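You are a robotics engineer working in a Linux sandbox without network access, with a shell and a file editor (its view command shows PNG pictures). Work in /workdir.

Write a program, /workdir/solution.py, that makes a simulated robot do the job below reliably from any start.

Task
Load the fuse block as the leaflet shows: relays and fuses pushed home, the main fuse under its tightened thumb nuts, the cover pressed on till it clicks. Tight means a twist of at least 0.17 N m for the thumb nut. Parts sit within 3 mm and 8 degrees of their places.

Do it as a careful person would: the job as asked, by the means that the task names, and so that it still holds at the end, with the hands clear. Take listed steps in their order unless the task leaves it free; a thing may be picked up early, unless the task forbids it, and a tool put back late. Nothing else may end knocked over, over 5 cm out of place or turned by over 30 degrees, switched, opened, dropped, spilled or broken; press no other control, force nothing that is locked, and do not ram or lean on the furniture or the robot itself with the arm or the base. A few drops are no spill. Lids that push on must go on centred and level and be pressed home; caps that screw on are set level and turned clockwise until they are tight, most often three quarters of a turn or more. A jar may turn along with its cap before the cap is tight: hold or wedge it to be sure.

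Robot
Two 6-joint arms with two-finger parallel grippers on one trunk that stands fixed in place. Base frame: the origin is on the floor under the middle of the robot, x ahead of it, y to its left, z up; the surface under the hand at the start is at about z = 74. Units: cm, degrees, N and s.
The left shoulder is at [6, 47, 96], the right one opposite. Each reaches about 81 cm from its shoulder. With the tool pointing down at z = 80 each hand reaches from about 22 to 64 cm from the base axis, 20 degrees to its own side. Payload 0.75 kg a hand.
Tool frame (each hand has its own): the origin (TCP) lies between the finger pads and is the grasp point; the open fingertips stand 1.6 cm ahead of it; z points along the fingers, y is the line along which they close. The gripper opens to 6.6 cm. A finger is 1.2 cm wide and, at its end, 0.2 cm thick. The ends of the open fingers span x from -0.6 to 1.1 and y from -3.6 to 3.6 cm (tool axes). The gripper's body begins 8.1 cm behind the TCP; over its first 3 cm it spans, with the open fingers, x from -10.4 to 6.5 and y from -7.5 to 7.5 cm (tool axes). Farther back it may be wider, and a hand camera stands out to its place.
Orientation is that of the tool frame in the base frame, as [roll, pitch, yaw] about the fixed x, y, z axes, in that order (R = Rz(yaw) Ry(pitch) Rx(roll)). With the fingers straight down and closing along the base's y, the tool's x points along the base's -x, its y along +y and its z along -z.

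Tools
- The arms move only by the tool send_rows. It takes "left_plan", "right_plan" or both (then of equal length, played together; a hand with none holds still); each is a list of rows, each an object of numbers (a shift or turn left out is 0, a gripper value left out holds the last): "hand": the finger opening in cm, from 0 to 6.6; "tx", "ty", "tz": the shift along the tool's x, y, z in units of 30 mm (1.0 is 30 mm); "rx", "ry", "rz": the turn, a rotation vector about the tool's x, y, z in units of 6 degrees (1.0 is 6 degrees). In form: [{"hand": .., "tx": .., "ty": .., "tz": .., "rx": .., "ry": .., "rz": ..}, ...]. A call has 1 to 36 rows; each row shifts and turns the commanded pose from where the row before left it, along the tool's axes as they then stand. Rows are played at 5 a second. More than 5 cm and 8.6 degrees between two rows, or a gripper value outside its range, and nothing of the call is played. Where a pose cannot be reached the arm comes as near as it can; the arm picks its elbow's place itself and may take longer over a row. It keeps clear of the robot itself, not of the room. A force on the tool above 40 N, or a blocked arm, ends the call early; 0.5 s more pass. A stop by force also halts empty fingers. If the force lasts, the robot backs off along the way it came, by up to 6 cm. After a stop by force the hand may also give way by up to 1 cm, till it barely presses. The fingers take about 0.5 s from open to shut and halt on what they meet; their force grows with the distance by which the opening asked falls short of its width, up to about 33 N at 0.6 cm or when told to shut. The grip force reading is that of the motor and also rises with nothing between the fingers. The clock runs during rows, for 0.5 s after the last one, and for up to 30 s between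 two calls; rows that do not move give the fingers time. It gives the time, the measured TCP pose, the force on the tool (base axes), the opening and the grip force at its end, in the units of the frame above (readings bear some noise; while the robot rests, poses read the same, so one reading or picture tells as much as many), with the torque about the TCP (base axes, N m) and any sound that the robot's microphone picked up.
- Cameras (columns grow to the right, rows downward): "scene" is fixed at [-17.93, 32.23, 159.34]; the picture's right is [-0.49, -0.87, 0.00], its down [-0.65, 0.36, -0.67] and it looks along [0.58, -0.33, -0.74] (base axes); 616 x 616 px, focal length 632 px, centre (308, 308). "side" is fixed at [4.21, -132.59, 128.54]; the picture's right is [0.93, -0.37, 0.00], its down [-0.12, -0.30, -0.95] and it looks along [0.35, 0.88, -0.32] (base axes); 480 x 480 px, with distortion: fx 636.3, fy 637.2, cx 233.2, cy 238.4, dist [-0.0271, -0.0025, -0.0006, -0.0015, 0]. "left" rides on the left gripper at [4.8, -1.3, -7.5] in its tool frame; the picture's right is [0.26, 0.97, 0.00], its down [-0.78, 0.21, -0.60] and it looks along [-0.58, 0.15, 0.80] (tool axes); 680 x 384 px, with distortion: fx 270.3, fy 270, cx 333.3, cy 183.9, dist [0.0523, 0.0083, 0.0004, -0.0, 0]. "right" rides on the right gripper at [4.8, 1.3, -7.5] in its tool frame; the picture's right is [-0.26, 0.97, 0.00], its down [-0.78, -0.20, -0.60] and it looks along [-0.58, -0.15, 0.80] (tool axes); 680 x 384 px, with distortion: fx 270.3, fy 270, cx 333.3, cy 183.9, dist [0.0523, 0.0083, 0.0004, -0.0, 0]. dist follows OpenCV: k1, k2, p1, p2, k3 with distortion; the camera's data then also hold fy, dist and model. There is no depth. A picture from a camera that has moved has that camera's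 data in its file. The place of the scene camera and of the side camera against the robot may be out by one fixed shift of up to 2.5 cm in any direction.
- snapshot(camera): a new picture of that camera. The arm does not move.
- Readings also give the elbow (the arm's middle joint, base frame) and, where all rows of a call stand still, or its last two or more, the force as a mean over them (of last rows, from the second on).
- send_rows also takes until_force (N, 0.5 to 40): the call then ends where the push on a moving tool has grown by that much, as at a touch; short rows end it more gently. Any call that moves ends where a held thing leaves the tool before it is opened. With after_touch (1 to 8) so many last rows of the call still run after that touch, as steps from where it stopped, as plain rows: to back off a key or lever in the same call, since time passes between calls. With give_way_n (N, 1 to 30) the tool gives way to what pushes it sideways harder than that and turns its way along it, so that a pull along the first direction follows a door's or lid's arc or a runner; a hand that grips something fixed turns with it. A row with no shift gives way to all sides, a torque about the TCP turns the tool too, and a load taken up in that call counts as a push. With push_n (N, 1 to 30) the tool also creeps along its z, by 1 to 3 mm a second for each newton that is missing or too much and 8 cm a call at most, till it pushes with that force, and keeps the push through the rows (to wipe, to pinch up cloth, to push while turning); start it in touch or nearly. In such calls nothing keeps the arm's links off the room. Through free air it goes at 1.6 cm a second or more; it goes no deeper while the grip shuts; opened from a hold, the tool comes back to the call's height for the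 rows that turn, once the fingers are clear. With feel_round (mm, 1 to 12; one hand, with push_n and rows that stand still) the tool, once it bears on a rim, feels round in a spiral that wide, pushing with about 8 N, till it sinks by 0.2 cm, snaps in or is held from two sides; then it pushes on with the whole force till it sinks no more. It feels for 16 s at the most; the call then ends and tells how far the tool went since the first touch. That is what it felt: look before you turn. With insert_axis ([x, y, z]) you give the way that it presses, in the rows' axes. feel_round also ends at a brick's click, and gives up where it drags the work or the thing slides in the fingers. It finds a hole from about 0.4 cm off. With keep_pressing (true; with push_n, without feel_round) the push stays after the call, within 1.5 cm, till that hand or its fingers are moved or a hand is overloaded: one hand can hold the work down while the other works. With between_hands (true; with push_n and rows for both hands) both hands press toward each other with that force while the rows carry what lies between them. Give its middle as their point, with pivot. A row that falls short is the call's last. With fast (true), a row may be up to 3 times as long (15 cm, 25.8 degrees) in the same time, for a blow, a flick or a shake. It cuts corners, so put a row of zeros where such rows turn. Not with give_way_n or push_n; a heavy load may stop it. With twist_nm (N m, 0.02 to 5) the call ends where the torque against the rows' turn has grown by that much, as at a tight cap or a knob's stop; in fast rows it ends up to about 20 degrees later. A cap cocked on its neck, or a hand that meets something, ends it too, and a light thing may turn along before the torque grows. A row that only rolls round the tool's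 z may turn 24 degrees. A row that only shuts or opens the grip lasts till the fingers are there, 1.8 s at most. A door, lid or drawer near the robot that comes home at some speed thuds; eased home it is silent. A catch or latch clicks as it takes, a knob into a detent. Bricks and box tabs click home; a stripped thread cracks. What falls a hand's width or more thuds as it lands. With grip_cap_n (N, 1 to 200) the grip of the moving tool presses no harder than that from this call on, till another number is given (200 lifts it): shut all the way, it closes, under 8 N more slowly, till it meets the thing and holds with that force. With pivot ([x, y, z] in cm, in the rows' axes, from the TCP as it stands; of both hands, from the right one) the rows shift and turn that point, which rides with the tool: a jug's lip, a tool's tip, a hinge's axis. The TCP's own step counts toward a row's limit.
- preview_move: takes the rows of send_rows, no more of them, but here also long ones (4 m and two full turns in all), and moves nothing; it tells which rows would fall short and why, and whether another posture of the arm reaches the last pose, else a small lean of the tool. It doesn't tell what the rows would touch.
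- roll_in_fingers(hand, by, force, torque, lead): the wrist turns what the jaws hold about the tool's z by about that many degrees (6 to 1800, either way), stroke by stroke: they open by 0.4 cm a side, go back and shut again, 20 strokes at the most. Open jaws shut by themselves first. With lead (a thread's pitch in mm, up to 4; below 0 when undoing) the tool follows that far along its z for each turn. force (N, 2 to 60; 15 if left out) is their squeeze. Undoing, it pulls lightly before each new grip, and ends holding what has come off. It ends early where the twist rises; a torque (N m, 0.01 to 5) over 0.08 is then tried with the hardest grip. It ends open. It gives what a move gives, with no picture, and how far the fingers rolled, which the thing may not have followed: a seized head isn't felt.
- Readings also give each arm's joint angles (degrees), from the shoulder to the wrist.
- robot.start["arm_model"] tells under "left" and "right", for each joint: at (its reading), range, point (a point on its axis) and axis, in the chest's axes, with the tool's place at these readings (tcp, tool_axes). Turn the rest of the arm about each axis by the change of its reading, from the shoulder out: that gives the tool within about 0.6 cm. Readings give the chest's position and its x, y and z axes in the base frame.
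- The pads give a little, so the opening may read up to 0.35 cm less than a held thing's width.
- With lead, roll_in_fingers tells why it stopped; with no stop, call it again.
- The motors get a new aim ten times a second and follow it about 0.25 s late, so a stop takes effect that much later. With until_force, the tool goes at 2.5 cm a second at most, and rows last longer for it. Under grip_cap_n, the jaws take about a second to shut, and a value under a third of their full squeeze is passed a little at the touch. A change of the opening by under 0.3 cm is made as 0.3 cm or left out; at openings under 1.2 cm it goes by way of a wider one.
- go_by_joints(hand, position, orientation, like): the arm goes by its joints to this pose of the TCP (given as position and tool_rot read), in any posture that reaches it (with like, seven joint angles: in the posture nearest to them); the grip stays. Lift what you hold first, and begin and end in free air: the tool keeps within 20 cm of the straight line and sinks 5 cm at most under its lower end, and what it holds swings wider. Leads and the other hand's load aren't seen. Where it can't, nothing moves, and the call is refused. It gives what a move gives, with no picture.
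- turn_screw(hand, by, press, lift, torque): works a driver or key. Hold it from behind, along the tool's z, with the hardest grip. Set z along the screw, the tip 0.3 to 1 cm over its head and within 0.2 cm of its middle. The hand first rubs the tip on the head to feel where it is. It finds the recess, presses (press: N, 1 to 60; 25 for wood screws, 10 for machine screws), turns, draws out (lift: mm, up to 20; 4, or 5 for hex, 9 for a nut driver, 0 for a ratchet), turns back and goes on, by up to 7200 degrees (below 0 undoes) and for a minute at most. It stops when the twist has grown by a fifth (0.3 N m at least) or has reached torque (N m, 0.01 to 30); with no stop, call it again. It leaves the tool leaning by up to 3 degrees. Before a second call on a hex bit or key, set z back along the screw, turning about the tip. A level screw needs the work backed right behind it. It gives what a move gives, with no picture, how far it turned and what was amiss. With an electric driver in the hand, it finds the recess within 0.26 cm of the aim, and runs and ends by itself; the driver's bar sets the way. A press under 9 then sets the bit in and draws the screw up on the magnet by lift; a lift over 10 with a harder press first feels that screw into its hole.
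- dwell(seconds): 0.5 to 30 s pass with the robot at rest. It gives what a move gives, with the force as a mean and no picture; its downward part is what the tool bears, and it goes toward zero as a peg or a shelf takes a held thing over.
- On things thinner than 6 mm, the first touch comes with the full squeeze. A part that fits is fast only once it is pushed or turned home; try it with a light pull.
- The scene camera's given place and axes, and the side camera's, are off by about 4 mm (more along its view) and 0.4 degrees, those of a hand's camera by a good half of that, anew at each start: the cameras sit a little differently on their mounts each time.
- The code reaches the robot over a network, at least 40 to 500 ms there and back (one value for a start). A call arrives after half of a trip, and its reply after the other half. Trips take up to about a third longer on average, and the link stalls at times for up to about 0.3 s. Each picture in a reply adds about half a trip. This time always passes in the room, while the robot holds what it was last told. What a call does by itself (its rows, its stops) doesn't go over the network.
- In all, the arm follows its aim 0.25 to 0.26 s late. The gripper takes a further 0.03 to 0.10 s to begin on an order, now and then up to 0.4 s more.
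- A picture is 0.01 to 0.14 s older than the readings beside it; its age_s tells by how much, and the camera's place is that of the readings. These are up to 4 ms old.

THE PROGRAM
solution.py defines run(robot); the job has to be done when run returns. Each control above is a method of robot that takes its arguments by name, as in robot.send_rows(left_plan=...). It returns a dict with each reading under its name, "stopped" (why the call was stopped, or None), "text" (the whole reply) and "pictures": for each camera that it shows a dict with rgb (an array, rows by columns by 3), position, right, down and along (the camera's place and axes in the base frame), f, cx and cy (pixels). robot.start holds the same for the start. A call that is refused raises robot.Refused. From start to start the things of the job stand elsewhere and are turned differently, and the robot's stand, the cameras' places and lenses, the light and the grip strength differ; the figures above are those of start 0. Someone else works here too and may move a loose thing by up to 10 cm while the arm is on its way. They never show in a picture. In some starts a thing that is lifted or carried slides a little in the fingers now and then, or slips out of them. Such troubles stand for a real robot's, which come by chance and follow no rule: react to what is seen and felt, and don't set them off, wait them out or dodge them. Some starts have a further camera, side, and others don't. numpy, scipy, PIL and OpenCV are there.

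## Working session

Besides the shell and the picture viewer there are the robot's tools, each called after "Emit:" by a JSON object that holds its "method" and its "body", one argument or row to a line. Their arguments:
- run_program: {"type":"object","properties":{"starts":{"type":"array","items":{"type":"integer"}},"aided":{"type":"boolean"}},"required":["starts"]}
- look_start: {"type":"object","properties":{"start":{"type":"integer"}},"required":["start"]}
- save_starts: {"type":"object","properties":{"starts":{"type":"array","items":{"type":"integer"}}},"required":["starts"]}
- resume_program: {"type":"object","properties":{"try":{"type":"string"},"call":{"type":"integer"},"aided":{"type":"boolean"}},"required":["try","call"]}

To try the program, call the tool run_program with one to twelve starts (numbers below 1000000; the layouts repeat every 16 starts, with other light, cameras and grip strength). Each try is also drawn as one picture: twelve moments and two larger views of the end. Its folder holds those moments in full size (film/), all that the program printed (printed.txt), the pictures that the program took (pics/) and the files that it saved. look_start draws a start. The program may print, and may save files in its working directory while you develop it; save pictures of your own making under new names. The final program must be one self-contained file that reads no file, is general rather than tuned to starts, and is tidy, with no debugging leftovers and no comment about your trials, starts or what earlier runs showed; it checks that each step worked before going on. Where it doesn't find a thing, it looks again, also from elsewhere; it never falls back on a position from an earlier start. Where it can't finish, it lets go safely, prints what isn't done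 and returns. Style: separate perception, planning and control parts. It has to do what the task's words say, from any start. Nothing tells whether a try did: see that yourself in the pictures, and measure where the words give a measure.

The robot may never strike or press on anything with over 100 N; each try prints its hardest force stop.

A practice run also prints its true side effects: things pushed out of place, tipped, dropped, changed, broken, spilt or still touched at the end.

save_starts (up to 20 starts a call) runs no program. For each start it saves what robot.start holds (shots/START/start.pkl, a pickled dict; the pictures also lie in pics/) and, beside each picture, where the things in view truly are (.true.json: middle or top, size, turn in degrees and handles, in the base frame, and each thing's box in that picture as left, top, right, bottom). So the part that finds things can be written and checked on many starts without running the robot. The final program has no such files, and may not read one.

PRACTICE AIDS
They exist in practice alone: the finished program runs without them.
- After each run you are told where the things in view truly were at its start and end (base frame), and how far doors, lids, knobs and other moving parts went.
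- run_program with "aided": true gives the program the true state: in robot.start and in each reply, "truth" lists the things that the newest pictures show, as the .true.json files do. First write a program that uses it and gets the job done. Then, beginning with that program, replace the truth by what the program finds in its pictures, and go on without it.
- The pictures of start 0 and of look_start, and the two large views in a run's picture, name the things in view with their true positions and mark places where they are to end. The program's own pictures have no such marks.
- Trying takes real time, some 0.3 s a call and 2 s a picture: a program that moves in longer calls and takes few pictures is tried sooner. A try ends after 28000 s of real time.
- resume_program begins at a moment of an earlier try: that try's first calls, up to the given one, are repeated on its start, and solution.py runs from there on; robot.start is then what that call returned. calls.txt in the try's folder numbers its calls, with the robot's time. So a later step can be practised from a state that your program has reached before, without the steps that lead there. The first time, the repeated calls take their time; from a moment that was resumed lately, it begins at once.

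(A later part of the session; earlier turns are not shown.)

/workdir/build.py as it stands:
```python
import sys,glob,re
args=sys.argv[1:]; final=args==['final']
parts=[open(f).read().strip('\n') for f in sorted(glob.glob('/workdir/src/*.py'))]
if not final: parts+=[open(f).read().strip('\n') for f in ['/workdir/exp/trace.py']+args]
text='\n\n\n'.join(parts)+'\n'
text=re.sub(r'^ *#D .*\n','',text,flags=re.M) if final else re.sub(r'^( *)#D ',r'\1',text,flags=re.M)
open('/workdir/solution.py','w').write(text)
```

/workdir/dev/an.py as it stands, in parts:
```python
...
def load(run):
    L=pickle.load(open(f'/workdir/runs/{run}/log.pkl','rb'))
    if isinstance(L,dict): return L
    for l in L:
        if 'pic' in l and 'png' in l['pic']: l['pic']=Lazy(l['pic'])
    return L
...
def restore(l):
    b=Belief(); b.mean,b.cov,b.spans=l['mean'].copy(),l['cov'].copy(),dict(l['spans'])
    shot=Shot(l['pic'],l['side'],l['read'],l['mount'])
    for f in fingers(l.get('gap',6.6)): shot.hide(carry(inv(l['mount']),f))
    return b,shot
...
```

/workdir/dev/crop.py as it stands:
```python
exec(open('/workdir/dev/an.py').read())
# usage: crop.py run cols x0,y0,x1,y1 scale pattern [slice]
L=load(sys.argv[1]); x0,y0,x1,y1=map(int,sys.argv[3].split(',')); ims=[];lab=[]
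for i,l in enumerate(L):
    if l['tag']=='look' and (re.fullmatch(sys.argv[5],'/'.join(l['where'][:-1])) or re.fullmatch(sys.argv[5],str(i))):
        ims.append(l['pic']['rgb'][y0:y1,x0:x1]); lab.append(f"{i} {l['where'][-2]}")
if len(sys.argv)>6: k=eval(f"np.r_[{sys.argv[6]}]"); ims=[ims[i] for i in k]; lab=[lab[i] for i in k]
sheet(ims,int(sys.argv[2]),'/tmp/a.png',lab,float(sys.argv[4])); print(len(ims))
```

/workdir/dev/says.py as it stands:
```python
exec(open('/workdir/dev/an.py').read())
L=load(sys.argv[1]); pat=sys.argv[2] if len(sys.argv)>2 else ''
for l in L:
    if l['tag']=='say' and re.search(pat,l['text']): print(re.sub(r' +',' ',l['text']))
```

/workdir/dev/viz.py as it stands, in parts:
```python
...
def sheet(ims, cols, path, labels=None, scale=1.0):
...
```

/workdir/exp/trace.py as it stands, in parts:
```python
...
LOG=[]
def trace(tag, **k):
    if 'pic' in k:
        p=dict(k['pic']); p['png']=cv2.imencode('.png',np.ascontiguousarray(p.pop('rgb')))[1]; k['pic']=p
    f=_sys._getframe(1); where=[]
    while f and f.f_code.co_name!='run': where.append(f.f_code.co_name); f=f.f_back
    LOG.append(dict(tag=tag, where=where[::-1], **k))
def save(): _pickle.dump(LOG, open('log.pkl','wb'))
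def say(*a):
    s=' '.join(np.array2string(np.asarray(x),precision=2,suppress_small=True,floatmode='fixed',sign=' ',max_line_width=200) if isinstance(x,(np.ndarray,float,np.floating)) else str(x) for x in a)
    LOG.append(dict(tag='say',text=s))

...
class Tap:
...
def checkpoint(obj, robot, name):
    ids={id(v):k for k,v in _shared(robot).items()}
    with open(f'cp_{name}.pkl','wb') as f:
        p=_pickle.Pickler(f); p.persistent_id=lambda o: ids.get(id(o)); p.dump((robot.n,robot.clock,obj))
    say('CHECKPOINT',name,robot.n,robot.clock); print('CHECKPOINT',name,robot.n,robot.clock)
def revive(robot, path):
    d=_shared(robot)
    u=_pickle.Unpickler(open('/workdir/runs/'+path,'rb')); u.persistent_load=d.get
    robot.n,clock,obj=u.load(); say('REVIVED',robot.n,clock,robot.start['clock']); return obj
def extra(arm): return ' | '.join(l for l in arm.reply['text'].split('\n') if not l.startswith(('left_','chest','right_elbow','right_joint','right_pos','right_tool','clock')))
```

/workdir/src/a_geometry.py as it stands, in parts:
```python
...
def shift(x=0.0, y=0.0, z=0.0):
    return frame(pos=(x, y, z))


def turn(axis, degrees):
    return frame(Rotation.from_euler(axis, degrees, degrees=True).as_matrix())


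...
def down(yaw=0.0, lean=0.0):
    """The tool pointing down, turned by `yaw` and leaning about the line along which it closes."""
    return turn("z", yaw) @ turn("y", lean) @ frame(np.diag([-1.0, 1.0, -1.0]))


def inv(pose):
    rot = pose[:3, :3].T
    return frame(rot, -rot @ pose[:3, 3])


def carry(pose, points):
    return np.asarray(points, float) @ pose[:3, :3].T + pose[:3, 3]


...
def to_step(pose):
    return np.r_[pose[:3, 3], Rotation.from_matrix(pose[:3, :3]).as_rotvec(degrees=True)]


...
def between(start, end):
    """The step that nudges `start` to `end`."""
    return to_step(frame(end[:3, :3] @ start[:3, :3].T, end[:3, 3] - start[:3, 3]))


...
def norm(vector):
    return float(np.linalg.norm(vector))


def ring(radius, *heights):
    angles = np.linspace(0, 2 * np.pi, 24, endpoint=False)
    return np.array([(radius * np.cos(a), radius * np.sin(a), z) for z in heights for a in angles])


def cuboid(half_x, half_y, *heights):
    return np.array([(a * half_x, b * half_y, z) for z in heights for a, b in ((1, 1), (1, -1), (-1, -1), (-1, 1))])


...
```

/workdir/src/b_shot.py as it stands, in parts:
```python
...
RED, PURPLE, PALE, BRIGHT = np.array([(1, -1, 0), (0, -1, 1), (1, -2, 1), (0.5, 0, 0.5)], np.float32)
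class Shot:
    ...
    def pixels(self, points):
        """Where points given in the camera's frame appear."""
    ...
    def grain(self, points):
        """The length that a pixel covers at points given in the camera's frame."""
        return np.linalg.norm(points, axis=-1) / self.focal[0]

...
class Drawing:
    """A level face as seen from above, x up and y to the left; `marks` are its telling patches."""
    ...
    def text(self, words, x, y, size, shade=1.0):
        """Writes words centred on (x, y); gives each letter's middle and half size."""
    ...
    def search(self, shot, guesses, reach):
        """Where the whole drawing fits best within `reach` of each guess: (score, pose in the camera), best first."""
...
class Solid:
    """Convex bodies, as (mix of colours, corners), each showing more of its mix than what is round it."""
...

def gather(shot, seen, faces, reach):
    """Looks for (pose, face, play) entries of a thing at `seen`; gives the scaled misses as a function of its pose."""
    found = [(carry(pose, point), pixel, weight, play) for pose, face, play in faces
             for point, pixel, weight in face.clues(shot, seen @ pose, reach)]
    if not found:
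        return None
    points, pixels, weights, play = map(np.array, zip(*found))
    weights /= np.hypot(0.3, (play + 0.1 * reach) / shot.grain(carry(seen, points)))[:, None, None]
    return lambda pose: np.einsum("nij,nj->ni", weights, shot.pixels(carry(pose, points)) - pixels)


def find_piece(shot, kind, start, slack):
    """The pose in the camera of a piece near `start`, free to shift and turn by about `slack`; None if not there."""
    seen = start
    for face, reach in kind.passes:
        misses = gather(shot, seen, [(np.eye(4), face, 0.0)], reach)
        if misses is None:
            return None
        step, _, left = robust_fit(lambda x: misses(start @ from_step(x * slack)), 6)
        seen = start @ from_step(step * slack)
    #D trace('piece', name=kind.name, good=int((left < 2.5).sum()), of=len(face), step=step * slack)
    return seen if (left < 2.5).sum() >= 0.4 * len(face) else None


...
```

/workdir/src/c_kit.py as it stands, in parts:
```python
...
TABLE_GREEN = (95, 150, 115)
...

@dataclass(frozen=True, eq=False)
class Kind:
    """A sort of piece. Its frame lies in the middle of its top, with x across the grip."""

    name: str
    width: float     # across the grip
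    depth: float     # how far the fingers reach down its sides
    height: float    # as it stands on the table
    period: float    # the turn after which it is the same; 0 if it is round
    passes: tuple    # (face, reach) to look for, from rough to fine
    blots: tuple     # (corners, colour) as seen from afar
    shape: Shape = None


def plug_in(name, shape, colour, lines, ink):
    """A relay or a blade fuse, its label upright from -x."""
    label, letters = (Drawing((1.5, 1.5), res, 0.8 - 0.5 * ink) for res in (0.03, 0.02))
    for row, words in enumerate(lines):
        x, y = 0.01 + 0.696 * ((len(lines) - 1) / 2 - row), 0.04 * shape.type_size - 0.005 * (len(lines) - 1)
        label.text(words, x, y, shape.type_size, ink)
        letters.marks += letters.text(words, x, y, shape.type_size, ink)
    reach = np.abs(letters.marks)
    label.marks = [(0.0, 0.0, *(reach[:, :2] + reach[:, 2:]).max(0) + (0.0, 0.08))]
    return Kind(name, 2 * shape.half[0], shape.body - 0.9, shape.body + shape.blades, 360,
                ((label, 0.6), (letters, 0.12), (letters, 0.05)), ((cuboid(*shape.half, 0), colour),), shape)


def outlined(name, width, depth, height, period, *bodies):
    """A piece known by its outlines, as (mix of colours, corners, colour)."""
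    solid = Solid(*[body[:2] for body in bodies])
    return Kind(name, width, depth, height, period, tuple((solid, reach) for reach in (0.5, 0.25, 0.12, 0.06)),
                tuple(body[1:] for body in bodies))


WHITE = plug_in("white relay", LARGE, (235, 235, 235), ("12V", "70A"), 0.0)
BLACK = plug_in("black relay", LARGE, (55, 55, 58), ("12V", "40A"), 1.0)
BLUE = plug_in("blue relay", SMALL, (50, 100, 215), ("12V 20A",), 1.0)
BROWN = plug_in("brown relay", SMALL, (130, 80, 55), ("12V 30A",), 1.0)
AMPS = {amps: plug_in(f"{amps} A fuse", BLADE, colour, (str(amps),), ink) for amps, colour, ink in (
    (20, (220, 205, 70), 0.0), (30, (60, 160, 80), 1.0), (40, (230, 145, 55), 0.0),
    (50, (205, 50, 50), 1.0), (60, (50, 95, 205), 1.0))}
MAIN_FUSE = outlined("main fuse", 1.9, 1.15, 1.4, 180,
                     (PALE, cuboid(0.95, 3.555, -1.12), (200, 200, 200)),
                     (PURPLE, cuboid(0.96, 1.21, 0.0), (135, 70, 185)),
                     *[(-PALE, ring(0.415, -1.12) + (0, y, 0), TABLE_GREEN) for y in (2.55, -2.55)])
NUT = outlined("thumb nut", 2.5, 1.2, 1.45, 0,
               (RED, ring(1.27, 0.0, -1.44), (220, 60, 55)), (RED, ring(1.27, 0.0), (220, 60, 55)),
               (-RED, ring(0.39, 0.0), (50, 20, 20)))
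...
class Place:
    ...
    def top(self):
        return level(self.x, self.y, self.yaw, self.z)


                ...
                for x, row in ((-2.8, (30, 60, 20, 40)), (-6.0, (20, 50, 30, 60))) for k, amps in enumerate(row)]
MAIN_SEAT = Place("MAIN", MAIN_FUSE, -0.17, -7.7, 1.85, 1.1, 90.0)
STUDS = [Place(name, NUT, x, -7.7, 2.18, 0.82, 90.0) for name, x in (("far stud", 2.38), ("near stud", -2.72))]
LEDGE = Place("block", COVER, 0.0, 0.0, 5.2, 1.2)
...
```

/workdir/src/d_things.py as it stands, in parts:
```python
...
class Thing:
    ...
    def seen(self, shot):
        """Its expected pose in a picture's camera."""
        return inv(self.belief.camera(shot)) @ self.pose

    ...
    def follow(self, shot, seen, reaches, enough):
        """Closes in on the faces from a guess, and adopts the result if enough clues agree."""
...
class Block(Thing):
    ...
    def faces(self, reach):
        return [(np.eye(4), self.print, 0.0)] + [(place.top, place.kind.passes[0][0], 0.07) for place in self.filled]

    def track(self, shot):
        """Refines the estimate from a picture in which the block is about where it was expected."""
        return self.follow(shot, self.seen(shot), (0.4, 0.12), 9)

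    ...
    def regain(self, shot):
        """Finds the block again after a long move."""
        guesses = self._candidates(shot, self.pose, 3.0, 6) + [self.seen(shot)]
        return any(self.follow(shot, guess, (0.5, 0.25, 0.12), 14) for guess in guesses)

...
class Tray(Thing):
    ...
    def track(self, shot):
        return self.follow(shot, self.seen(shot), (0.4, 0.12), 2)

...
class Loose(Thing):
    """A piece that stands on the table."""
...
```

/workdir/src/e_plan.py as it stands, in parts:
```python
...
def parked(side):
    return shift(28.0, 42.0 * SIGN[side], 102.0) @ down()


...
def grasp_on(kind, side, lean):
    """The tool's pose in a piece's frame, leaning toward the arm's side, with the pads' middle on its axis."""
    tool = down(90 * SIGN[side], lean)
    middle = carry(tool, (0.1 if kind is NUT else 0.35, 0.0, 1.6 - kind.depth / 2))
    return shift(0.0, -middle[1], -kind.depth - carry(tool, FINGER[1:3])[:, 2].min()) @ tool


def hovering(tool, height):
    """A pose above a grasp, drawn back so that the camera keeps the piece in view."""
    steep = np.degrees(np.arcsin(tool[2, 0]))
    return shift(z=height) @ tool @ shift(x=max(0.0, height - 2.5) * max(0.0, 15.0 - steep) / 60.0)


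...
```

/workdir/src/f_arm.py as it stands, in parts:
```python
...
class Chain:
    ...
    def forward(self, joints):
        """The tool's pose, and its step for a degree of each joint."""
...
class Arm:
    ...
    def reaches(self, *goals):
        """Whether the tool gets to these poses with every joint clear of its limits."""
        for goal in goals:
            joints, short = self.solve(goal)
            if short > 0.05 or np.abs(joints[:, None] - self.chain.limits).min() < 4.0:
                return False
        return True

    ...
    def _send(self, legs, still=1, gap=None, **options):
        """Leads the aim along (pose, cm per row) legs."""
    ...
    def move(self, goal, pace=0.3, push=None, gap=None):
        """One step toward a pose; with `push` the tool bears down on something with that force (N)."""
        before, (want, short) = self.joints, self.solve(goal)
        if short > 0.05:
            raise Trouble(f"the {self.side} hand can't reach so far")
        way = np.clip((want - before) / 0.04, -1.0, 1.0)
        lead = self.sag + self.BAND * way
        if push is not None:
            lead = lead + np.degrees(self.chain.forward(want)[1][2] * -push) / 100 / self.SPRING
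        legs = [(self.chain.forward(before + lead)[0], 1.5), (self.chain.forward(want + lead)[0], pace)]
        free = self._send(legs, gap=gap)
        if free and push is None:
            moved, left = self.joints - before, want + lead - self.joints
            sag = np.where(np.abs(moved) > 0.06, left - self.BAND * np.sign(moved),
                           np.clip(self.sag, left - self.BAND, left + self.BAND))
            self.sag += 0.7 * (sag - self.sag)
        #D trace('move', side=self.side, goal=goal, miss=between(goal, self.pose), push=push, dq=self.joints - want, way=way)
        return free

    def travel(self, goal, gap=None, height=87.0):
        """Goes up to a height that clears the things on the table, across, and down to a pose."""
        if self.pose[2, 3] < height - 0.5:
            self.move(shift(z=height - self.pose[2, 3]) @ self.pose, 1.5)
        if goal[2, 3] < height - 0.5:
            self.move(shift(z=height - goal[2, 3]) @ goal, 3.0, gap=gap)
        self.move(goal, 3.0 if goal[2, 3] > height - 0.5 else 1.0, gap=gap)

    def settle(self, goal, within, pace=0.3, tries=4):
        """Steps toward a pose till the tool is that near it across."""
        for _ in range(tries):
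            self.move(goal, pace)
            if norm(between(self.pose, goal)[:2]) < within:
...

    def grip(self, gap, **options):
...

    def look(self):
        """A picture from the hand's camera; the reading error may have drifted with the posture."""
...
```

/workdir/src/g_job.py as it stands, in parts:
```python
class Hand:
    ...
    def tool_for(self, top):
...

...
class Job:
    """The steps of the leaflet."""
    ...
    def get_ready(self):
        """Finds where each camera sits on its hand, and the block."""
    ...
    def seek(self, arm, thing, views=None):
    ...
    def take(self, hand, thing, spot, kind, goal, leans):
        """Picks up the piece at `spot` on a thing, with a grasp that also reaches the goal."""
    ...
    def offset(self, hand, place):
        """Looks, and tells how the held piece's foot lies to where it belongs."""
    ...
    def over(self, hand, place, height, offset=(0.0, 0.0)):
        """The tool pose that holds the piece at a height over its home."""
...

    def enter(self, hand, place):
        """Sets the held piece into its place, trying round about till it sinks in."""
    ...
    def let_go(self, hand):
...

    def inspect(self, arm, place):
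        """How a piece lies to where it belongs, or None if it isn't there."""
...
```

```bash
cd /workdir && python3 - <<'E'
exec(open('/workdir/dev/an.py').read())
L=load('014_start0')
for i,l in enumerate(L):
    if l['tag']=='look' and i>215 and i<335: print(i,'/'.join(l['where'][:-1]),end='; ')
E
python3 dev/crop.py 014_start0 4 200,20,480,250 1.35 '2[2-9][0-9]|30[0-9]' '0,3,4,5,7,9,-2,-1'
```

```text
219 go/take/close_in; 223 go/take/close_in; 226 go/take; 233 go/take; 239 go/enter; 243 go/enter/offset; 249 go/enter/offset; 255 go/enter/offset; 271 go/enter/offset; 277 go/offset; 283 go/offset; 289 go/offset; 300 go/inspect; 308 go/seek; 316 go/take/close_in; 321 go/take/close_in; 325 go/take/close_in; 329 go/take/close_in; 332 go/take; 8
```

View /tmp/a.png

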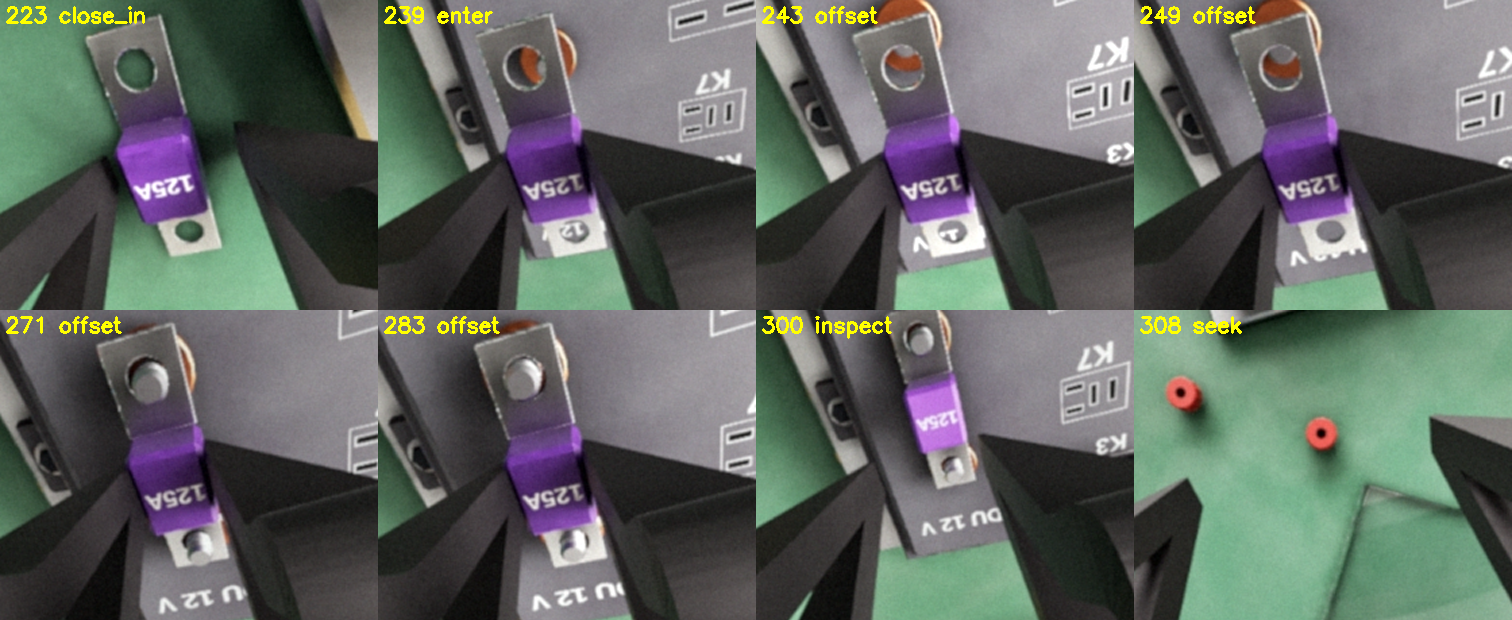

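```bash
cd /workdir && python3 - <<'E' | sed 's/  */ /g'
exec(open('/workdir/dev/an.py').read())
for run in ('014_start0','013_start0','013_start12'):
  L=load(run)
  for i,l in enumerate(L):
    if l['tag']=='follow' and l['name']=='main fuse' and l['good']>40:
        k=max(j for j in range(i) if L[j]['tag']=='look'); b,shot=restore(L[k]); seen=l['seen']
        if norm(seen[:3,3])>14: continue
        best=[]
        for size in np.arange(0.56,0.76,0.02):
            d=Drawing((0.5,0.9),0.02,0.3); d.text('125A',0,0,size,1.0)
            gs=[seen@turn('z',a+e) for a in (90,-90) for e in (-2,0,2)]
            r=d.search(shot,gs,0.3)[0]; best.append((r[0],size,to_step(inv(seen)@r[1])))
        print(run,k,norm(seen[:3,3]),*max(best,key=lambda x:x[0]))
E
```

```text
014_start0 219 11.475910032855198 0.9322697520256042 0.6600000000000001 [ -0.08 -0.13 0.00 0.00 0.00 -90.00]
014_start0 223 9.600742061965352 0.9602832198143005 0.6600000000000001 [ -0.07 -0.15 0.00 0.00 0.00 -92.00]
014_start0 226 9.5542892673059 0.963028073310852 0.6600000000000001 [ 0.00 -0.15 0.00 0.00 -0.00 -90.00]
```

```bash
cd /workdir && cat dev/dims.py dev/dims2.py | cut -c1-220
```

```text
exec(open('/workdir/dev/an.py').read())
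from scipy.optimize import least_squares
def ring(r,z,x=0.,y=0.):
    a=np.linspace(0,2*np.pi,24,endpoint=False); return np.c_[x+r*np.cos(a),y+r*np.sin(a),np.full(24,z)]
def cuboid(hx,hy,*zs): return np.array([(a*hx,b*hy,z) for z in zs for a in(-1,1) for b in(-1,1)],float)
RED,PURPLE,PALE,BRIGHT=np.array([1,-1,0.]),np.array([0,-1,1.]),np.array([.5,-1,.5])*2,np.array([.5,0,.5])
def match(shot,seen,solid,reach,least=2.5):
    out=[]
    for k,(ch,V) in enumerate(solid):
        im=blurred(shot.rgb@ch.astype(np.float32),0.8); px=shot.pixels(carry(seen,V))
        h=cv2.convexHull(px.astype(np.float32),returnPoints=False).ravel()
        for a,b in zip(h,np.roll(h,-1)):
            n=int(np.clip(norm(px[b]-px[a])/6,1,14)); 
            for t in (np.arange(n)+.5)/n:
                P=V[a]+(V[b]-V[a])*t; p,q=shot.pixels(carry(seen,[P,P+(V[b]-V[a])*.01])); d=(q-p)/norm(q-p); nr=np.array([d[1],-d[0]])
                if not shot.inside(p,4): continue
                s=np.arange(-reach-1,reach+1.01,.5); pr=sample(im,(p+s[:,None]*nr)[None])[0]; g=pr[:-2]-pr[2:]; i=g.argmax()
                if 0<i<len(g)-1 and g[i]>least:
                    o=s[1+i]+.25*(g[i-1]-g[i+1])/(g[i-1]-2*g[i]+g[i+1]); out.append((k,a,b,t,*(p+o*nr),*nr))
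    return np.array(out).reshape(-1,8)
def bundle(groups,model,d0,sig,zsig=0.15,reaches=(14,10,6,4,3,2),show=None):
    """groups: [(looks, (x,y,z,yaw))]"""
    data=[]
    for looks,p in groups:
        sh=[]
        for l in looks:
            b,s=restore(l); Block(b).track(s) if 'block' in b.spans else None; sh.append((s,b[s.carrier].copy(),b['block'].copy()))
        data.append(sh)
    nd=len(d0); x=np.r_[d0,np.concatenate([np.r_[p,np.zeros(6*len(l))] for l,p in groups])]; x0=x.copy()
    S=np.r_[sig,np.concatenate([np.r_[5,5,zsig,10,np.tile([.08,.08,.08,.25,.25,.25],len(l))] for l,p in groups])]
    def seens(x):
        i=nd; out=[]
        for sh in data:
            P=level(x[i],x[i+1],x[i+3],x[i+2]); i+=4
            for s,dl,_ in sh: out.append((s,inv(nudged(s.read,dl+x[i:i+6])@s.mount)@P)); i+=6
        return out
    for reach in reaches:
        M=[match(s,se,model(x[:nd]),reach) for s,se in seens(x)]
        def f(x):
            so=model(x[:nd]); off=np.cumsum([0]+[len(v) for _,v in so]); V=np.vstack([v for _,v in so]); r=[]
            for (s,se),m in zip(seens(x),M):
                k=off[m[:,0].astype(int)]; A,B=V[k+m[:,1].astype(int)],V[k+m[:,2].astype(int)]
                e=((s.pixels(carry(se,A+(B-A)*m[:,3:4]))-m[:,4:6])*m[:,6:8]).sum(1)/max(.5,reach/6); r.append(np.sign(e)*np.sqrt(np.log1p(e*e)))
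            return np.r_[np.concatenate(r),(x-x0)/S]
        R=least_squares(f,x,x_scale=S,max_nfev=12); x=R.x
    C=np.linalg.inv(R.jac.T@R.jac); print('dims',np.round(x[:nd],3).tolist(),'+-',np.round(np.sqrt(np.diag(C))[:nd],3).tolist(),'n',[len(m) for m in M],'rms',np.sqrt(np.mean(R.fun**2)).round(2))
    i=nd
    for sh in data: print('  pose',x[i:i+4],'blk',sh[-1][2]); i+=4+6*len(sh)
    ims=[]
    for s,se in seens(x):
        allp=s.pixels(carry(se,np.vstack([v for _,v in model(x[:nd])]))); allp=np.clip(allp,0,(680,384)); c=(allp.max(0)+allp.min(0))/2; w=max(allp.max(0)-allp.min(0))*1.15+10; k=260/w
        im=cv2.warpAffine(s.rgb.astype(np.uint8),np.array([[k,0,130-k*c[0]],[0,k,130-k*c[1]]]),(260,260),flags=cv2.INTER_CUBIC)
        for ch,V in model(x[:nd]):
            px=((s.pixels(carry(se,V))-c)*k+130).astype(np.float32); cv2.polylines(im,[np.round(cv2.convexHull(px)*16).astype(np.int32)],True,(255,255,0),1,cv2.LINE_AA,4)
        ims.append(im)
    return x,ims
def looks(run,pat): return [l for l in load(run) if l['tag']=='look' and re.fullmatch(pat,l.get('what',''))]
if __name__=='__main__':
    fuse=lambda d:[(PURPLE,cuboid(d[0],d[1],d[2],d[3])),(PALE,cuboid(d[4],d[5],d[6])),(-PALE,ring(d[7],d[6],d[8])),(-PALE,ring(d[7],d[6],-d[8]))]
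    x,i1=bundle([(looks('013_start0','mf.*'),(53.6,-22.5,74,-19)),(looks('013_start12','mf.*'),(41.2,-20.8,74,-4))],fuse,[1.1,.95,0.05,1.4,3.5,.85,.15,.42,2.55],[.3,.3,.2,.3,.05,.3,.2,.2,.1],reaches=(20,14,10,6,4,3,2))
    nut=lambda d:[(RED,ring(d[0],d[1])),(-RED,ring(d[2],d[1])),(RED,np.r_[ring(d[3],0),ring(d[3],d[4])])]
    a,b=looks('013_start0','nut.*'),looks('013_start12','nut.*')
    x,i2=bundle([(a[:4],(44.5,-27.3,74,0)),(a[4:],(34.3,-21.7,74,0)),(b[:4],(53.1,-21.8,74,0)),(b[4:],(49.6,-26.7,74,0))],nut,[1.15,1.8,.38,1.2,1.7],[.3,.5,.2,.3,.5],reaches=(20,14,10,6,4,3,2))
    sheet(i1+i2[::2],6,'/tmp/a.png')
__name__='x'
exec(open('/workdir/dev/dims.py').read())
a,b=looks('013_start0','cov.*'),looks('013_start12','cov.*')
bar=lambda d:[(BRIGHT,cuboid(d[0],d[1],d[3])),(PALE,cuboid(d[0],d[1],d[2],d[3]))]
x,i1=bundle([(a[:5],(48.84,-45.82,74,-30.1)),(b[:5],(50.84,-46.7,74,31.3))],bar,[.6,2.6,5.6,7.3],[.3,.5,1.5,1.5],reaches=(14,14,10,6,4,3,2),zsig=0.01)
# studs
a,b=looks('013_start0','blk[1-5]'),looks('013_start12','blk[1-5]')
COP=np.array([1,0,-1.])
stud=lambda d:[s for x0 in (2.55,-2.55) for s in ((COP,np.r_[ring(d[0],0,x0),ring(d[0],d[1],x0)]),(-COP,np.r_[ring(d[2],d[1],x0),ring(d[2],d[3],x0)]),(BRIGHT,ring(d[4],d[5],x0)))]
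x,i2=bundle([(a,(47.92-.2-.03,-3.79-7.7,78.5,-.2)),(b,(47.9-.2-.03,-3.61-7.7,78.5,-.26))],stud,[1.05,.45,.33,1.6,.28,1.7],[.2,.2,.2,.5,.2,.5],reaches=(6,4,3,2),zsig=0.02)
sheet(i1+i2,5,'/tmp/a.png')
```

```bash
cd /workdir && python3 - <<'E'
import re
s=open('src/b_shot.py').read()
s=s.replace('''def gather(shot''','''class Reversible:
    """A face that lies across a piece, either way round."""

    def __init__(self, face):
        self.face = face

    def __len__(self):
        return len(self.face)

    def clues(self, shot, seen, reach):
        return max(([(carry(pose, point), *rest) for point, *rest in self.face.clues(shot, seen @ pose, reach)]
                    for pose in (turn("z", 90), turn("z", -90))), key=len)


def gather(shot''')
s=s.replace("for face, reach in kind.passes:\n        misses","for face, reach in kind.close_up:\n        misses")
open('src/b_shot.py','w').write(s)
s=open('src/c_kit.py').read()
a=s.index('@dataclass(frozen=True, eq=False)'); b=s.index('WHITE = plug_in')
s=s[:a]+'''@dataclass(frozen=True, eq=False)
class Kind:
    """A sort of piece. Its frame lies in the middle of its top, with x across the grip."""

    name: str
    width: float     # across the grip
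    depth: float     # how far the fingers reach down its sides
    height: float    # as it stands on the table
    period: float    # the turn after which it is the same; 0 if it is round
    passes: tuple    # (face, reach) to look for on the table, from rough to fine
    close_up: tuple  # the same for the piece in the fingers or on the block
    blots: tuple     # (corners, colour) as seen from afar
    shape: Shape = None


def lettering(lines, size, ink):
    """The passes that find a label which is upright from -x: as a whole, then letter by letter."""
    label, letters = (Drawing((1.5, 1.5), res, 0.8 - 0.5 * ink) for res in (0.03, 0.02))
    for row, words in enumerate(lines):
        x, y = 0.01 + 0.696 * ((len(lines) - 1) / 2 - row), 0.04 * size - 0.005 * (len(lines) - 1)
        label.text(words, x, y, size, ink)
        letters.marks += letters.text(words, x, y, size, ink)
    reach = np.abs(letters.marks)
    label.marks = [(0.0, 0.0, *(reach[:, :2] + reach[:, 2:]).max(0) + (0.0, 0.08))]
    return (label, 0.6), (letters, 0.12), (letters, 0.05)


def plug_in(name, shape, colour, lines, ink):
    """A relay or a blade fuse."""
    passes = lettering(lines, shape.type_size, ink)
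    return Kind(name, 2 * shape.half[0], shape.body - 0.9, shape.body + shape.blades, 360, passes, passes,
                ((cuboid(*shape.half, 0), colour),), shape)


def outlined(name, width, depth, height, period, *bodies, label=()):
    """A piece known by its outlines, as (mix of colours, corners, colour), and perhaps a label across it."""
    solid = Solid(*[body[:2] for body in bodies])
    passes = tuple((solid, reach) for reach in (0.5, 0.25, 0.12, 0.06))
    close_up = tuple((Reversible(face), reach) for face, reach in label) or passes
    return Kind(name, width, depth, height, period, passes, close_up, tuple(body[1:] for body in bodies))


'''+s[b:]
s=s.replace('''                     (PALE, cuboid(0.95, 3.555, -1.12), (200, 200, 200)),
                     (PURPLE, cuboid(0.96, 1.21, 0.0), (135, 70, 185)),
                     *[(-PALE, ring(0.415, -1.12) + (0, y, 0), TABLE_GREEN) for y in (2.55, -2.55)])''','''                     (PALE, cuboid(0.95, 3.555, -1.26), (200, 200, 200)),
                     (PURPLE, cuboid(0.96, 1.21, -0.12), (135, 70, 185)),
                     *[(-PALE, ring(0.415, -1.26) + (0, y, 0), TABLE_GREEN) for y in (2.55, -2.55)],
                     label=lettering(("125A",), 0.66, 1.0))''')
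s=s.replace('MAIN_FUSE, -0.17, -7.7, 1.85, 1.1, 90.0)','MAIN_FUSE, -0.17, -7.7, 2.0, 1.1, 90.0)').replace('2.18, 0.82, 90.0','2.19, 0.95, 90.0')
open('src/c_kit.py','w').write(s)
s=open('src/d_things.py').read()
s=s.replace("place.kind.passes[0][0], 0.07)","place.kind.close_up[0][0], 0.07)")
open('src/d_things.py','w').write(s)
s=open('src/f_arm.py').read()
old=s[s.index("        legs = [(self.chain.forward(before + lead)"):s.index("        #D trace('move'")]
new='''        legs = [(self.chain.forward(want + lead)[0], pace)]
        if norm(between(self.pose, goal)[:3]) > pace:
            legs.insert(0, (self.chain.forward(before + lead)[0], 4.0))
        else:
            legs = [(legs[0][0], 4.0)]
        free = self._send(legs, gap=gap)
        if free and push is None:
            moved = self.joints - before
            way = np.where(np.abs(moved) > np.maximum(0.06, 0.4 * self.BAND), np.sign(moved), way)
            self.sag += 0.5 * (want + lead - self.joints - self.BAND * way - self.sag)
'''
s=s.replace(old,new)
open('src/f_arm.py','w').write(s)
E
python3 - <<'E' | sed 's/  */ /g'
exec(open('/workdir/dev/an.py').read())
L=load('014_start0')
for i,l in enumerate(L):
    if l['tag']=='follow' and l['name']=='main fuse' and l['good']>40:
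        k=max(j for j in range(i) if L[j]['tag']=='look'); b,shot=restore(L[k])
        t=Loose(b,MAIN_FUSE); ok=t.follow(shot,l['seen'],(0.5,.25,.12,.06),40); seen=t.seen(shot)
        r=find_piece(shot,MAIN_FUSE,seen,np.array([.3,.3,.001,.01,.01,3.]))
        print(k,ok,LOG[-5:][0].get('good'),norm(seen[:3,3]),None if r is None else to_step(inv(seen)@r))
for k in (271,277,283,289,300,603,634,345):
    b,shot=restore(L[k]); B=Block(b); B.track(shot) or B.regain(shot); e=B.seen(shot)@MAIN_SEAT.top
    r=find_piece(shot,MAIN_FUSE,e,np.array([0.3, 0.3, 0.001, .01, .01, 3.0])); print(k,None if r is None else to_step(inv(e)@r))
E
```

```text
Traceback (most recent call last):
  File "<stdin>", line 6, in <module>
  File "src", line 651, in follow
  File "src", line 606, in fit
KeyError: 'main fuse'
```

```bash
cd /workdir && python3 - <<'E' | sed 's/  */ /g'
exec(open('/workdir/dev/an.py').read())
L=load('014_start0')
for i,l in enumerate(L):
    if l['tag']=='follow' and l['name']=='main fuse' and l['good']>40:
        k=max(j for j in range(i) if L[j]['tag']=='look'); b,shot=restore(L[k])
        if 'main fuse' not in b.spans: continue
        t=Loose(b,MAIN_FUSE); ok=t.follow(shot,l['seen'],(0.5,.25,.12,.06),40); seen=t.seen(shot)
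        r=find_piece(shot,MAIN_FUSE,seen,np.array([.3,.3,.001,.01,.01,3.]))
        print(k,ok,norm(seen[:3,3]),None if r is None else to_step(inv(seen)@r))
for k in (271,277,283,289,300,603,634,345):
    b,shot=restore(L[k]); B=Block(b); B.track(shot) or B.regain(shot); e=B.seen(shot)@MAIN_SEAT.top
    r=find_piece(shot,MAIN_FUSE,e,np.array([0.3, 0.3, 0.001, .01, .01, 3.0])); print(k,None if r is None else to_step(inv(e)@r))
E
```

```text
210 True 18.509102622306177 [-0.08 -0.07 -0.00 -0.00 -0.00 -0.91]
215 True 13.956108572507882 [-0.07 -0.06 -0.00 -0.00 -0.00 -0.75]
219 True 11.380550061446007 [-0.08 -0.06 -0.00 -0.00 -0.00 -0.70]
223 True 9.53176459434016 [-0.07 -0.07 -0.00 -0.00 -0.00 -1.07]
226 True 9.542418288905798 None
271 None
277 None
283 None
289 None
300 [-0.09 0.10 -0.00 -0.00 -0.00 -0.01]
603 [ 0.09 -0.10 -0.00 0.00 -0.00 0.49]
634 [ 0.06 0.04 -0.00 -0.00 -0.00 -0.11]
345 [-0.10 0.09 -0.00 0.00 -0.00 0.21]
```

```bash
cd /workdir && cat > dev/ov.py <<'E'
exec(open('/workdir/dev/an.py').read())
def overlay(shot,items,centre,w,size=480):
    c=np.array(centre,float); k=size/w
    im=cv2.warpAffine(shot.rgb.astype(np.uint8),np.array([[k,0,size/2-k*c[0]],[0,k,size/2-k*c[1]]]),(size,size),flags=cv2.INTER_CUBIC)
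    for pts,col in items:
        px=((shot.pixels(pts)-c)*k+size/2).astype(np.float32); cv2.polylines(im,[np.round(cv2.convexHull(px)*16).astype(np.int32)],True,col,1,cv2.LINE_AA,4)
    return im
E
python3 - <<'E' | sed 's/  */ /g'
exec(open('/workdir/dev/ov.py').read())
L=load('014_start0'); ims=[]
for k in (239,283,300,345,634,640):
    b,shot=restore(L[k]); B=Block(b); print(B.track(shot) or B.regain(shot)); S=B.seen(shot); e=S@MAIN_SEAT.top
    it=[]
    for st in STUDS:
        p=S@shift(st.x,st.y); it+=[(carry(p,ring(0.37,1.7)),(255,255,0)),(carry(p,ring(1.0,0.6)),(0,255,255)),(carry(p,ring(0.415,0.74)),(0,255,0))]
    it+=[(carry(e,cuboid(.95,3.555,-1.26)),(0,255,0)),(carry(e,cuboid(.96,1.21,-.12)),(255,255,0))]
    ims.append(overlay(shot,it,shot.pixels(carry(e,(0,0.5,-1))),9.5/shot.grain(e[:3,3])))
sheet(ims,3,'/tmp/a.png')
b,shot=restore(L[283]); B=Block(b); B.track(shot); e=B.seen(shot)@MAIN_SEAT.top
for f,r in MAIN_FUSE.close_up: print(len(f.clues(shot,e,r)))
E
```

```text
True
True
True
True
True
False
0
0
0
```

View /tmp/a.png

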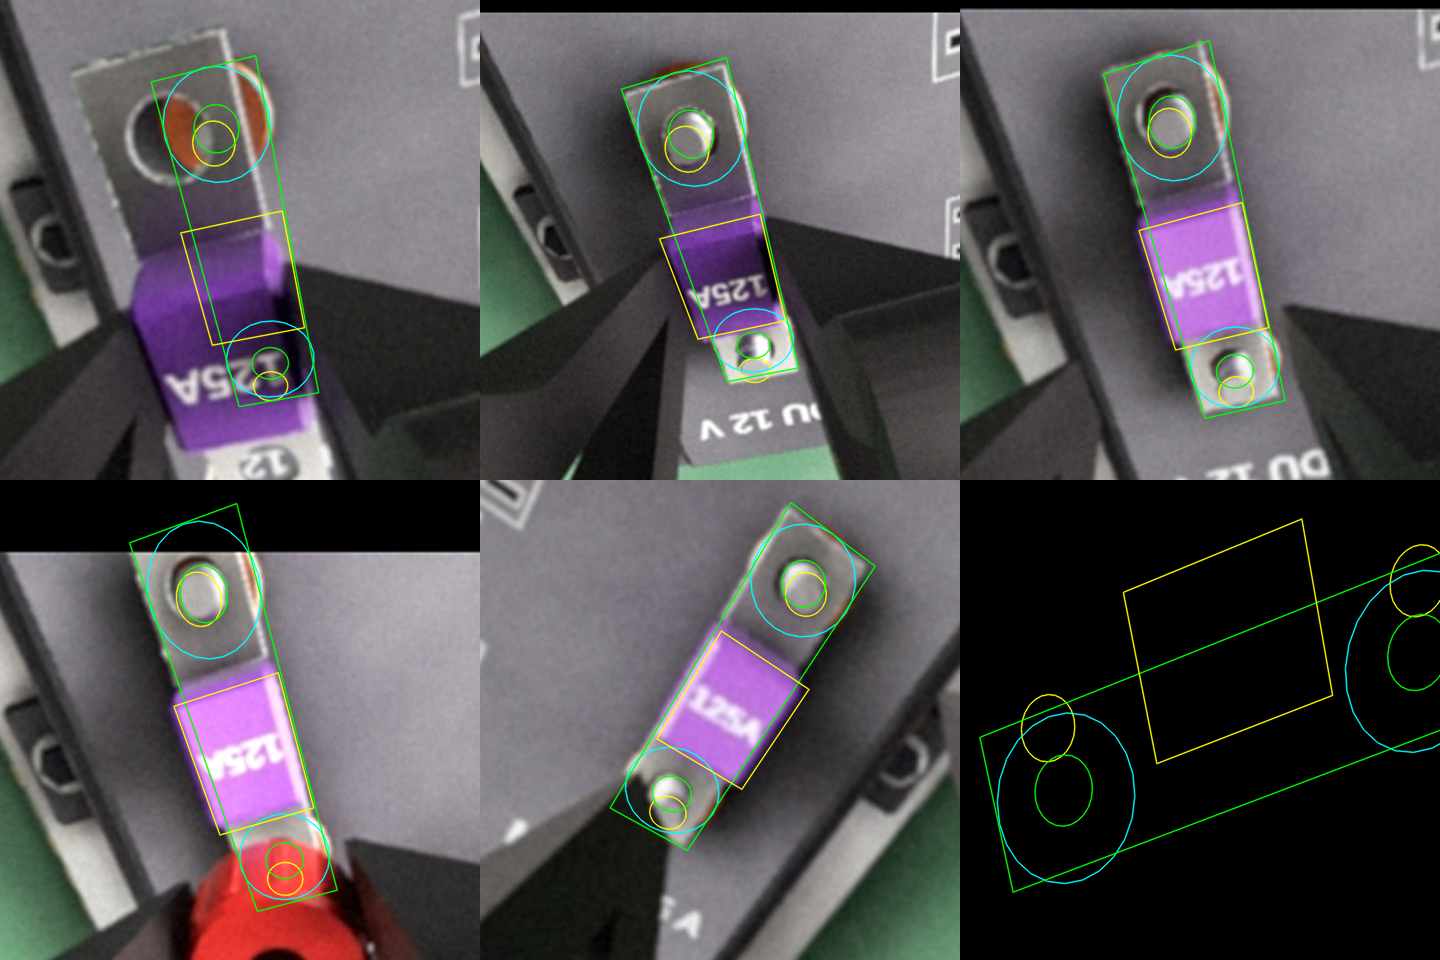

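```bash
cd /workdir && python3 - <<'E'
s=open('src/c_kit.py').read()
s=s.replace('''def lettering(lines, size, ink):
    """The passes that find a label which is upright from -x: as a whole, then letter by letter."""''','''def lettering(lines, size, ink, middle=(0.01, 0.0), margin=0.08):
    """The passes that find a label which is upright from -x: as a whole, then letter by letter."""''')
s=s.replace("x, y = 0.01 + 0.696 * ((len(lines) - 1) / 2 - row), 0.04 * size - 0.005 * (len(lines) - 1)","x, y = np.add(middle, (0.696 * ((len(lines) - 1) / 2 - row), 0.04 * size - 0.005 * (len(lines) - 1)))")
s=s.replace(".max(0) + (0.0, 0.08))]",".max(0) + (0.0, margin))]")
s=s.replace('lettering(("125A",), 0.66, 1.0))','lettering(("125A",), 0.66, 1.0, (0.07, -0.07), -0.4))')
s=s.replace("ring(0.415, -1.26)","ring(0.44, -1.26)")
open('src/c_kit.py','w').write(s)
E
python3 - <<'E' | sed 's/  */ /g'
exec(open('/workdir/dev/an.py').read())
L=load('014_start0')
for k in (271,277,283,289,300,603,634,345):
    b,shot=restore(L[k]); B=Block(b); B.track(shot) or B.regain(shot); e=B.seen(shot)@MAIN_SEAT.top
    r=find_piece(shot,MAIN_FUSE,e,np.array([0.3, 0.3, 0.001, .01, .01, 3.0])); print(k,None if r is None else to_step(inv(e)@r),LOG[-1].get('good'))
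E
cat > exp/n0.py <<'E'
def go(robot):
    j=Job(robot); j.get_ready()
    j.left.arm.travel(parked('left'))
    h=j.right; arm=h.arm
    seat=j.block.pose@MAIN_SEAT.top
    j.take(h,Loose(j.belief,MAIN_FUSE),np.eye(4),MAIN_FUSE,seat,(0.,-10.,-20.))
    j.enter(h,MAIN_SEAT)
    arm.move(j.over(h,MAIN_SEAT,-0.1),0.2,push=2.); j.offset(h,MAIN_SEAT)
    arm.move(arm.pose,push=0.); j.let_go(h); j.inspect(arm,MAIN_SEAT)
    checkpoint(j,robot,'fuse')
    stud=STUDS[1]
    nut=Loose(j.belief,NUT); j.seek(arm,nut)
    j.take(h,nut,np.eye(4),NUT,j.block.pose@stud.top,(0.,))
    arm.travel(hovering(j.over(h, stud, 0.0), 5.5))
    j.block.regain(arm.look())
    arm.move(j.over(h, stud, 2.8), 0.5); j.offset(h,stud)
    # the left hand watches
    L=j.left.arm
    for yaw,lean,d in ((90,60,9),(90,55,9),(70,55,9),(70,50,9),(60,45,9)):
        g=j.block.pose@stud.top@shift(z=0.5)@turn('z',-90)@down(yaw,-lean)@shift(z=-d)
        say(yaw,lean,g[:3,3],g[:3,2],L.reaches(g))
    checkpoint(j,robot,'nut')
def run(robot):
    try: go(Tap(robot))
    finally: save()
E
python3 - <<'E'
s=open('/workdir/src/e_plan.py').read()
s=s.replace("(0.1 if kind is NUT else 0.35, 0.0,","(0.35, 0.0,")
open('/workdir/src/e_plan.py','w').write(s)
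E
python3 build.py exp/n0.py
```

```text
271 [-0.08 0.02 0.00 -0.00 0.00 -0.02] 3
277 [-0.02 -0.06 0.00 -0.00 0.00 0.08] 3
283 [ 0.03 -0.10 0.00 -0.00 0.00 -0.08] 3
289 [-0.04 0.10 -0.00 0.00 -0.00 0.07] 3
300 None 1
603 [ 0.16 -0.04 -0.00 0.00 -0.00 0.49] 4
634 [ 0.49 -0.01 -0.00 -0.00 0.00 -0.60] 2
345 None 1
```

Emit:
{"method": "run_program", "body": {
  "starts": [0],
  "aided": true
}}

```text
start 0: the program ran to its end; ended at 121 s after 73 calls; force stops 0; side effects: wj nut2 is still touched; picture: runs/018_start0/film.png
truly, at the start (base frame, cm): main fuse middle [53.6, -22.5, 74.7], turned -109.0 degrees; large relay middle [47.0, 34.6, 76.5], turned 91.0 degrees; large relay middle [47.0, 40.1, 76.5], turned 91.0 degrees; large relay middle [47.1, 29.1, 76.5], turned 91.0 degrees; small relay middle [47.1, 23.6, 76.5], turned 91.0 degrees; small relay middle [41.4, 18.0, 76.5], turned 91.0 degrees; small relay middle [41.3, 23.5, 76.5], turned 91.0 degrees; small relay middle [47.2, 18.1, 76.5], turned 91.0 degrees; maxi fuse middle [36.5, 29.0, 76.2], turned 91.0 degrees; maxi fuse middle [41.2, 34.5, 76.2], turned 91.0 degrees; maxi fuse middle [36.4, 40.0, 76.2], turned 91.0 degrees; maxi fuse middle [36.6, 18.0, 76.2], turned 91.0 degrees; maxi fuse middle [36.4, 34.5, 76.2], turned 91.0 degrees; maxi fuse middle [41.2, 40.0, 76.2], turned 91.0 degrees; maxi fuse middle [36.5, 23.5, 76.2], turned 91.0 degrees; maxi fuse middle [41.3, 29.0, 76.2], turned 91.0 degrees
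truly, at the end (base frame, cm): main fuse middle [47.7, -11.6, 79.8], turned -90.0 degrees; large relay middle [47.0, 34.6, 76.5], turned 91.0 degrees; large relay middle [47.0, 40.1, 76.5], turned 91.0 degrees; large relay middle [47.1, 29.1, 76.5], turned 91.0 degrees; small relay middle [47.1, 23.6, 76.5], turned 91.0 degrees; small relay middle [41.4, 18.0, 76.5], turned 91.0 degrees; small relay middle [41.3, 23.5, 76.5], turned 91.0 degrees; small relay middle [47.2, 18.1, 76.5], turned 91.0 degrees; maxi fuse middle [36.5, 29.0, 76.2], turned 91.0 degrees; maxi fuse middle [41.2, 34.5, 76.2], turned 91.0 degrees; maxi fuse middle [36.4, 40.0, 76.2], turned 91.0 degrees; maxi fuse middle [36.6, 18.0, 76.2], turned 91.0 degrees; maxi fuse middle [36.4, 34.5, 76.2], turned 91.0 degrees; maxi fuse middle [41.2, 40.0, 76.2], turned 91.0 degrees; maxi fuse middle [36.5, 23.5, 76.2], turned 91.0 degrees; maxi fuse middle [41.3, 29.0, 76.2], turned 91.0 degrees
CHECKPOINT fuse 50 84.3
CHECKPOINT nut 73 120.8
```

```bash
cd /workdir && python3 dev/says.py $(ls runs | tail -1); tail -3 runs/$(ls runs | tail -1)/calls.txt
```

```text
mount right [ 4.88 1.49 -7.69] 32 8
mount left [ 4.93 -1.01 -7.65] 32 8
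found block [47.47 -3.98 -3.06] from [ 46.00 3.00 92.00]
lost main fuse
found main fuse [ 53.04 -22.04 69.62] from [ 44.00 -32.00 96.00]
take main fuse gap 1.80 off [ 0.12 -0.00 -0.07 0.06 -0.05 0.13] lean 0.00
 enter 1 1 [-0.07 -0.15 3.11 -0.63 0.06 -0.01] F 3.50 
 enter 1 1 [-0.02 -0.02 1.88 0.14 0.04 0.05] F 4.00 
 enter 1 1 [ 0.00 -0.04 1.41 0.06 0.16 -0.01] F -6.20 
 enter 1 1 [-0.09 0.02 0.21 0.08 0.38 -0.64] F 3.50 
 go 1 1 [-0.01 -0.06 -0.15 0.14 0.32 -0.51] F 5.50 
 inspect MAIN None
CHECKPOINT fuse 50 84.30
found thumb nut [ 43.40 -27.40 -0.00] from [ 44.00 -32.00 96.00]
take thumb nut gap 2.33 off [ 0.05 0.05 0.15 0.77 0.46 -0.93] lean 0.00
 go 1 1 [-0.18 0.13 2.65 0.61 0.44 -0.16] F 3.50 
90 60 [ 44.73 -19.63 85.69] [ 0.01 0.87 -0.50] False
90 55 [ 44.73 -19.20 86.35] [ 0.01 0.82 -0.57] False
70 55 [ 42.22 -18.73 86.35] [ 0.29 0.77 -0.57] False
70 50 [ 42.38 -18.29 86.98] [ 0.27 0.72 -0.64] False
60 45 [ 41.57 -17.31 87.55] [ 0.36 0.61 -0.71] False
CHECKPOINT nut 73 120.80
71 118.1 s snapshot
72 120.8 s send_rows
73 121.1 s snapshot
```

```bash
cd /workdir && cat > exp/n1.py <<'E'
def go(robot):
    j=revive(robot,'018_start0/cp_nut.pkl'); h=j.right; arm=h.arm; stud=STUDS[1]; lip=stud.travel
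    def at(z,spin=0.): return h.tool_for(j.block.pose@stud.top@shift(z=z)@turn('z',spin))
    def rep(tag):
        j.offset(h,stud); say('      ',tag,'held',to_step(inv(down(-90))@inv(h.held))[:5],extra(arm))
    arm.settle(at(lip+0.8,35),0.2); rep('a')
    arm.settle(at(lip+0.35,35),0.06); rep('b')
    arm.settle(at(lip+0.2,35),0.04); rep('c')
    arm.move(at(lip-0.1,35),0.35,push=0.); rep('touch')
    arm.move(at(lip-0.2,35),0.35,push=2.); rep('push')
    checkpoint(j,robot,'touch')
    for s in (20,5,-10,-25,-40):
        arm.move(at(lip-0.25,s),0.35,push=2.); rep(f'turn {s}')
    checkpoint(j,robot,'turned')
    arm.move(at(lip+0.3,-40),0.35,push=0.); rep('lift')
def run(robot):
    try: go(Tap(robot))
    finally: save()
E
python3 build.py exp/n1.py
```

```text
(no output)
```

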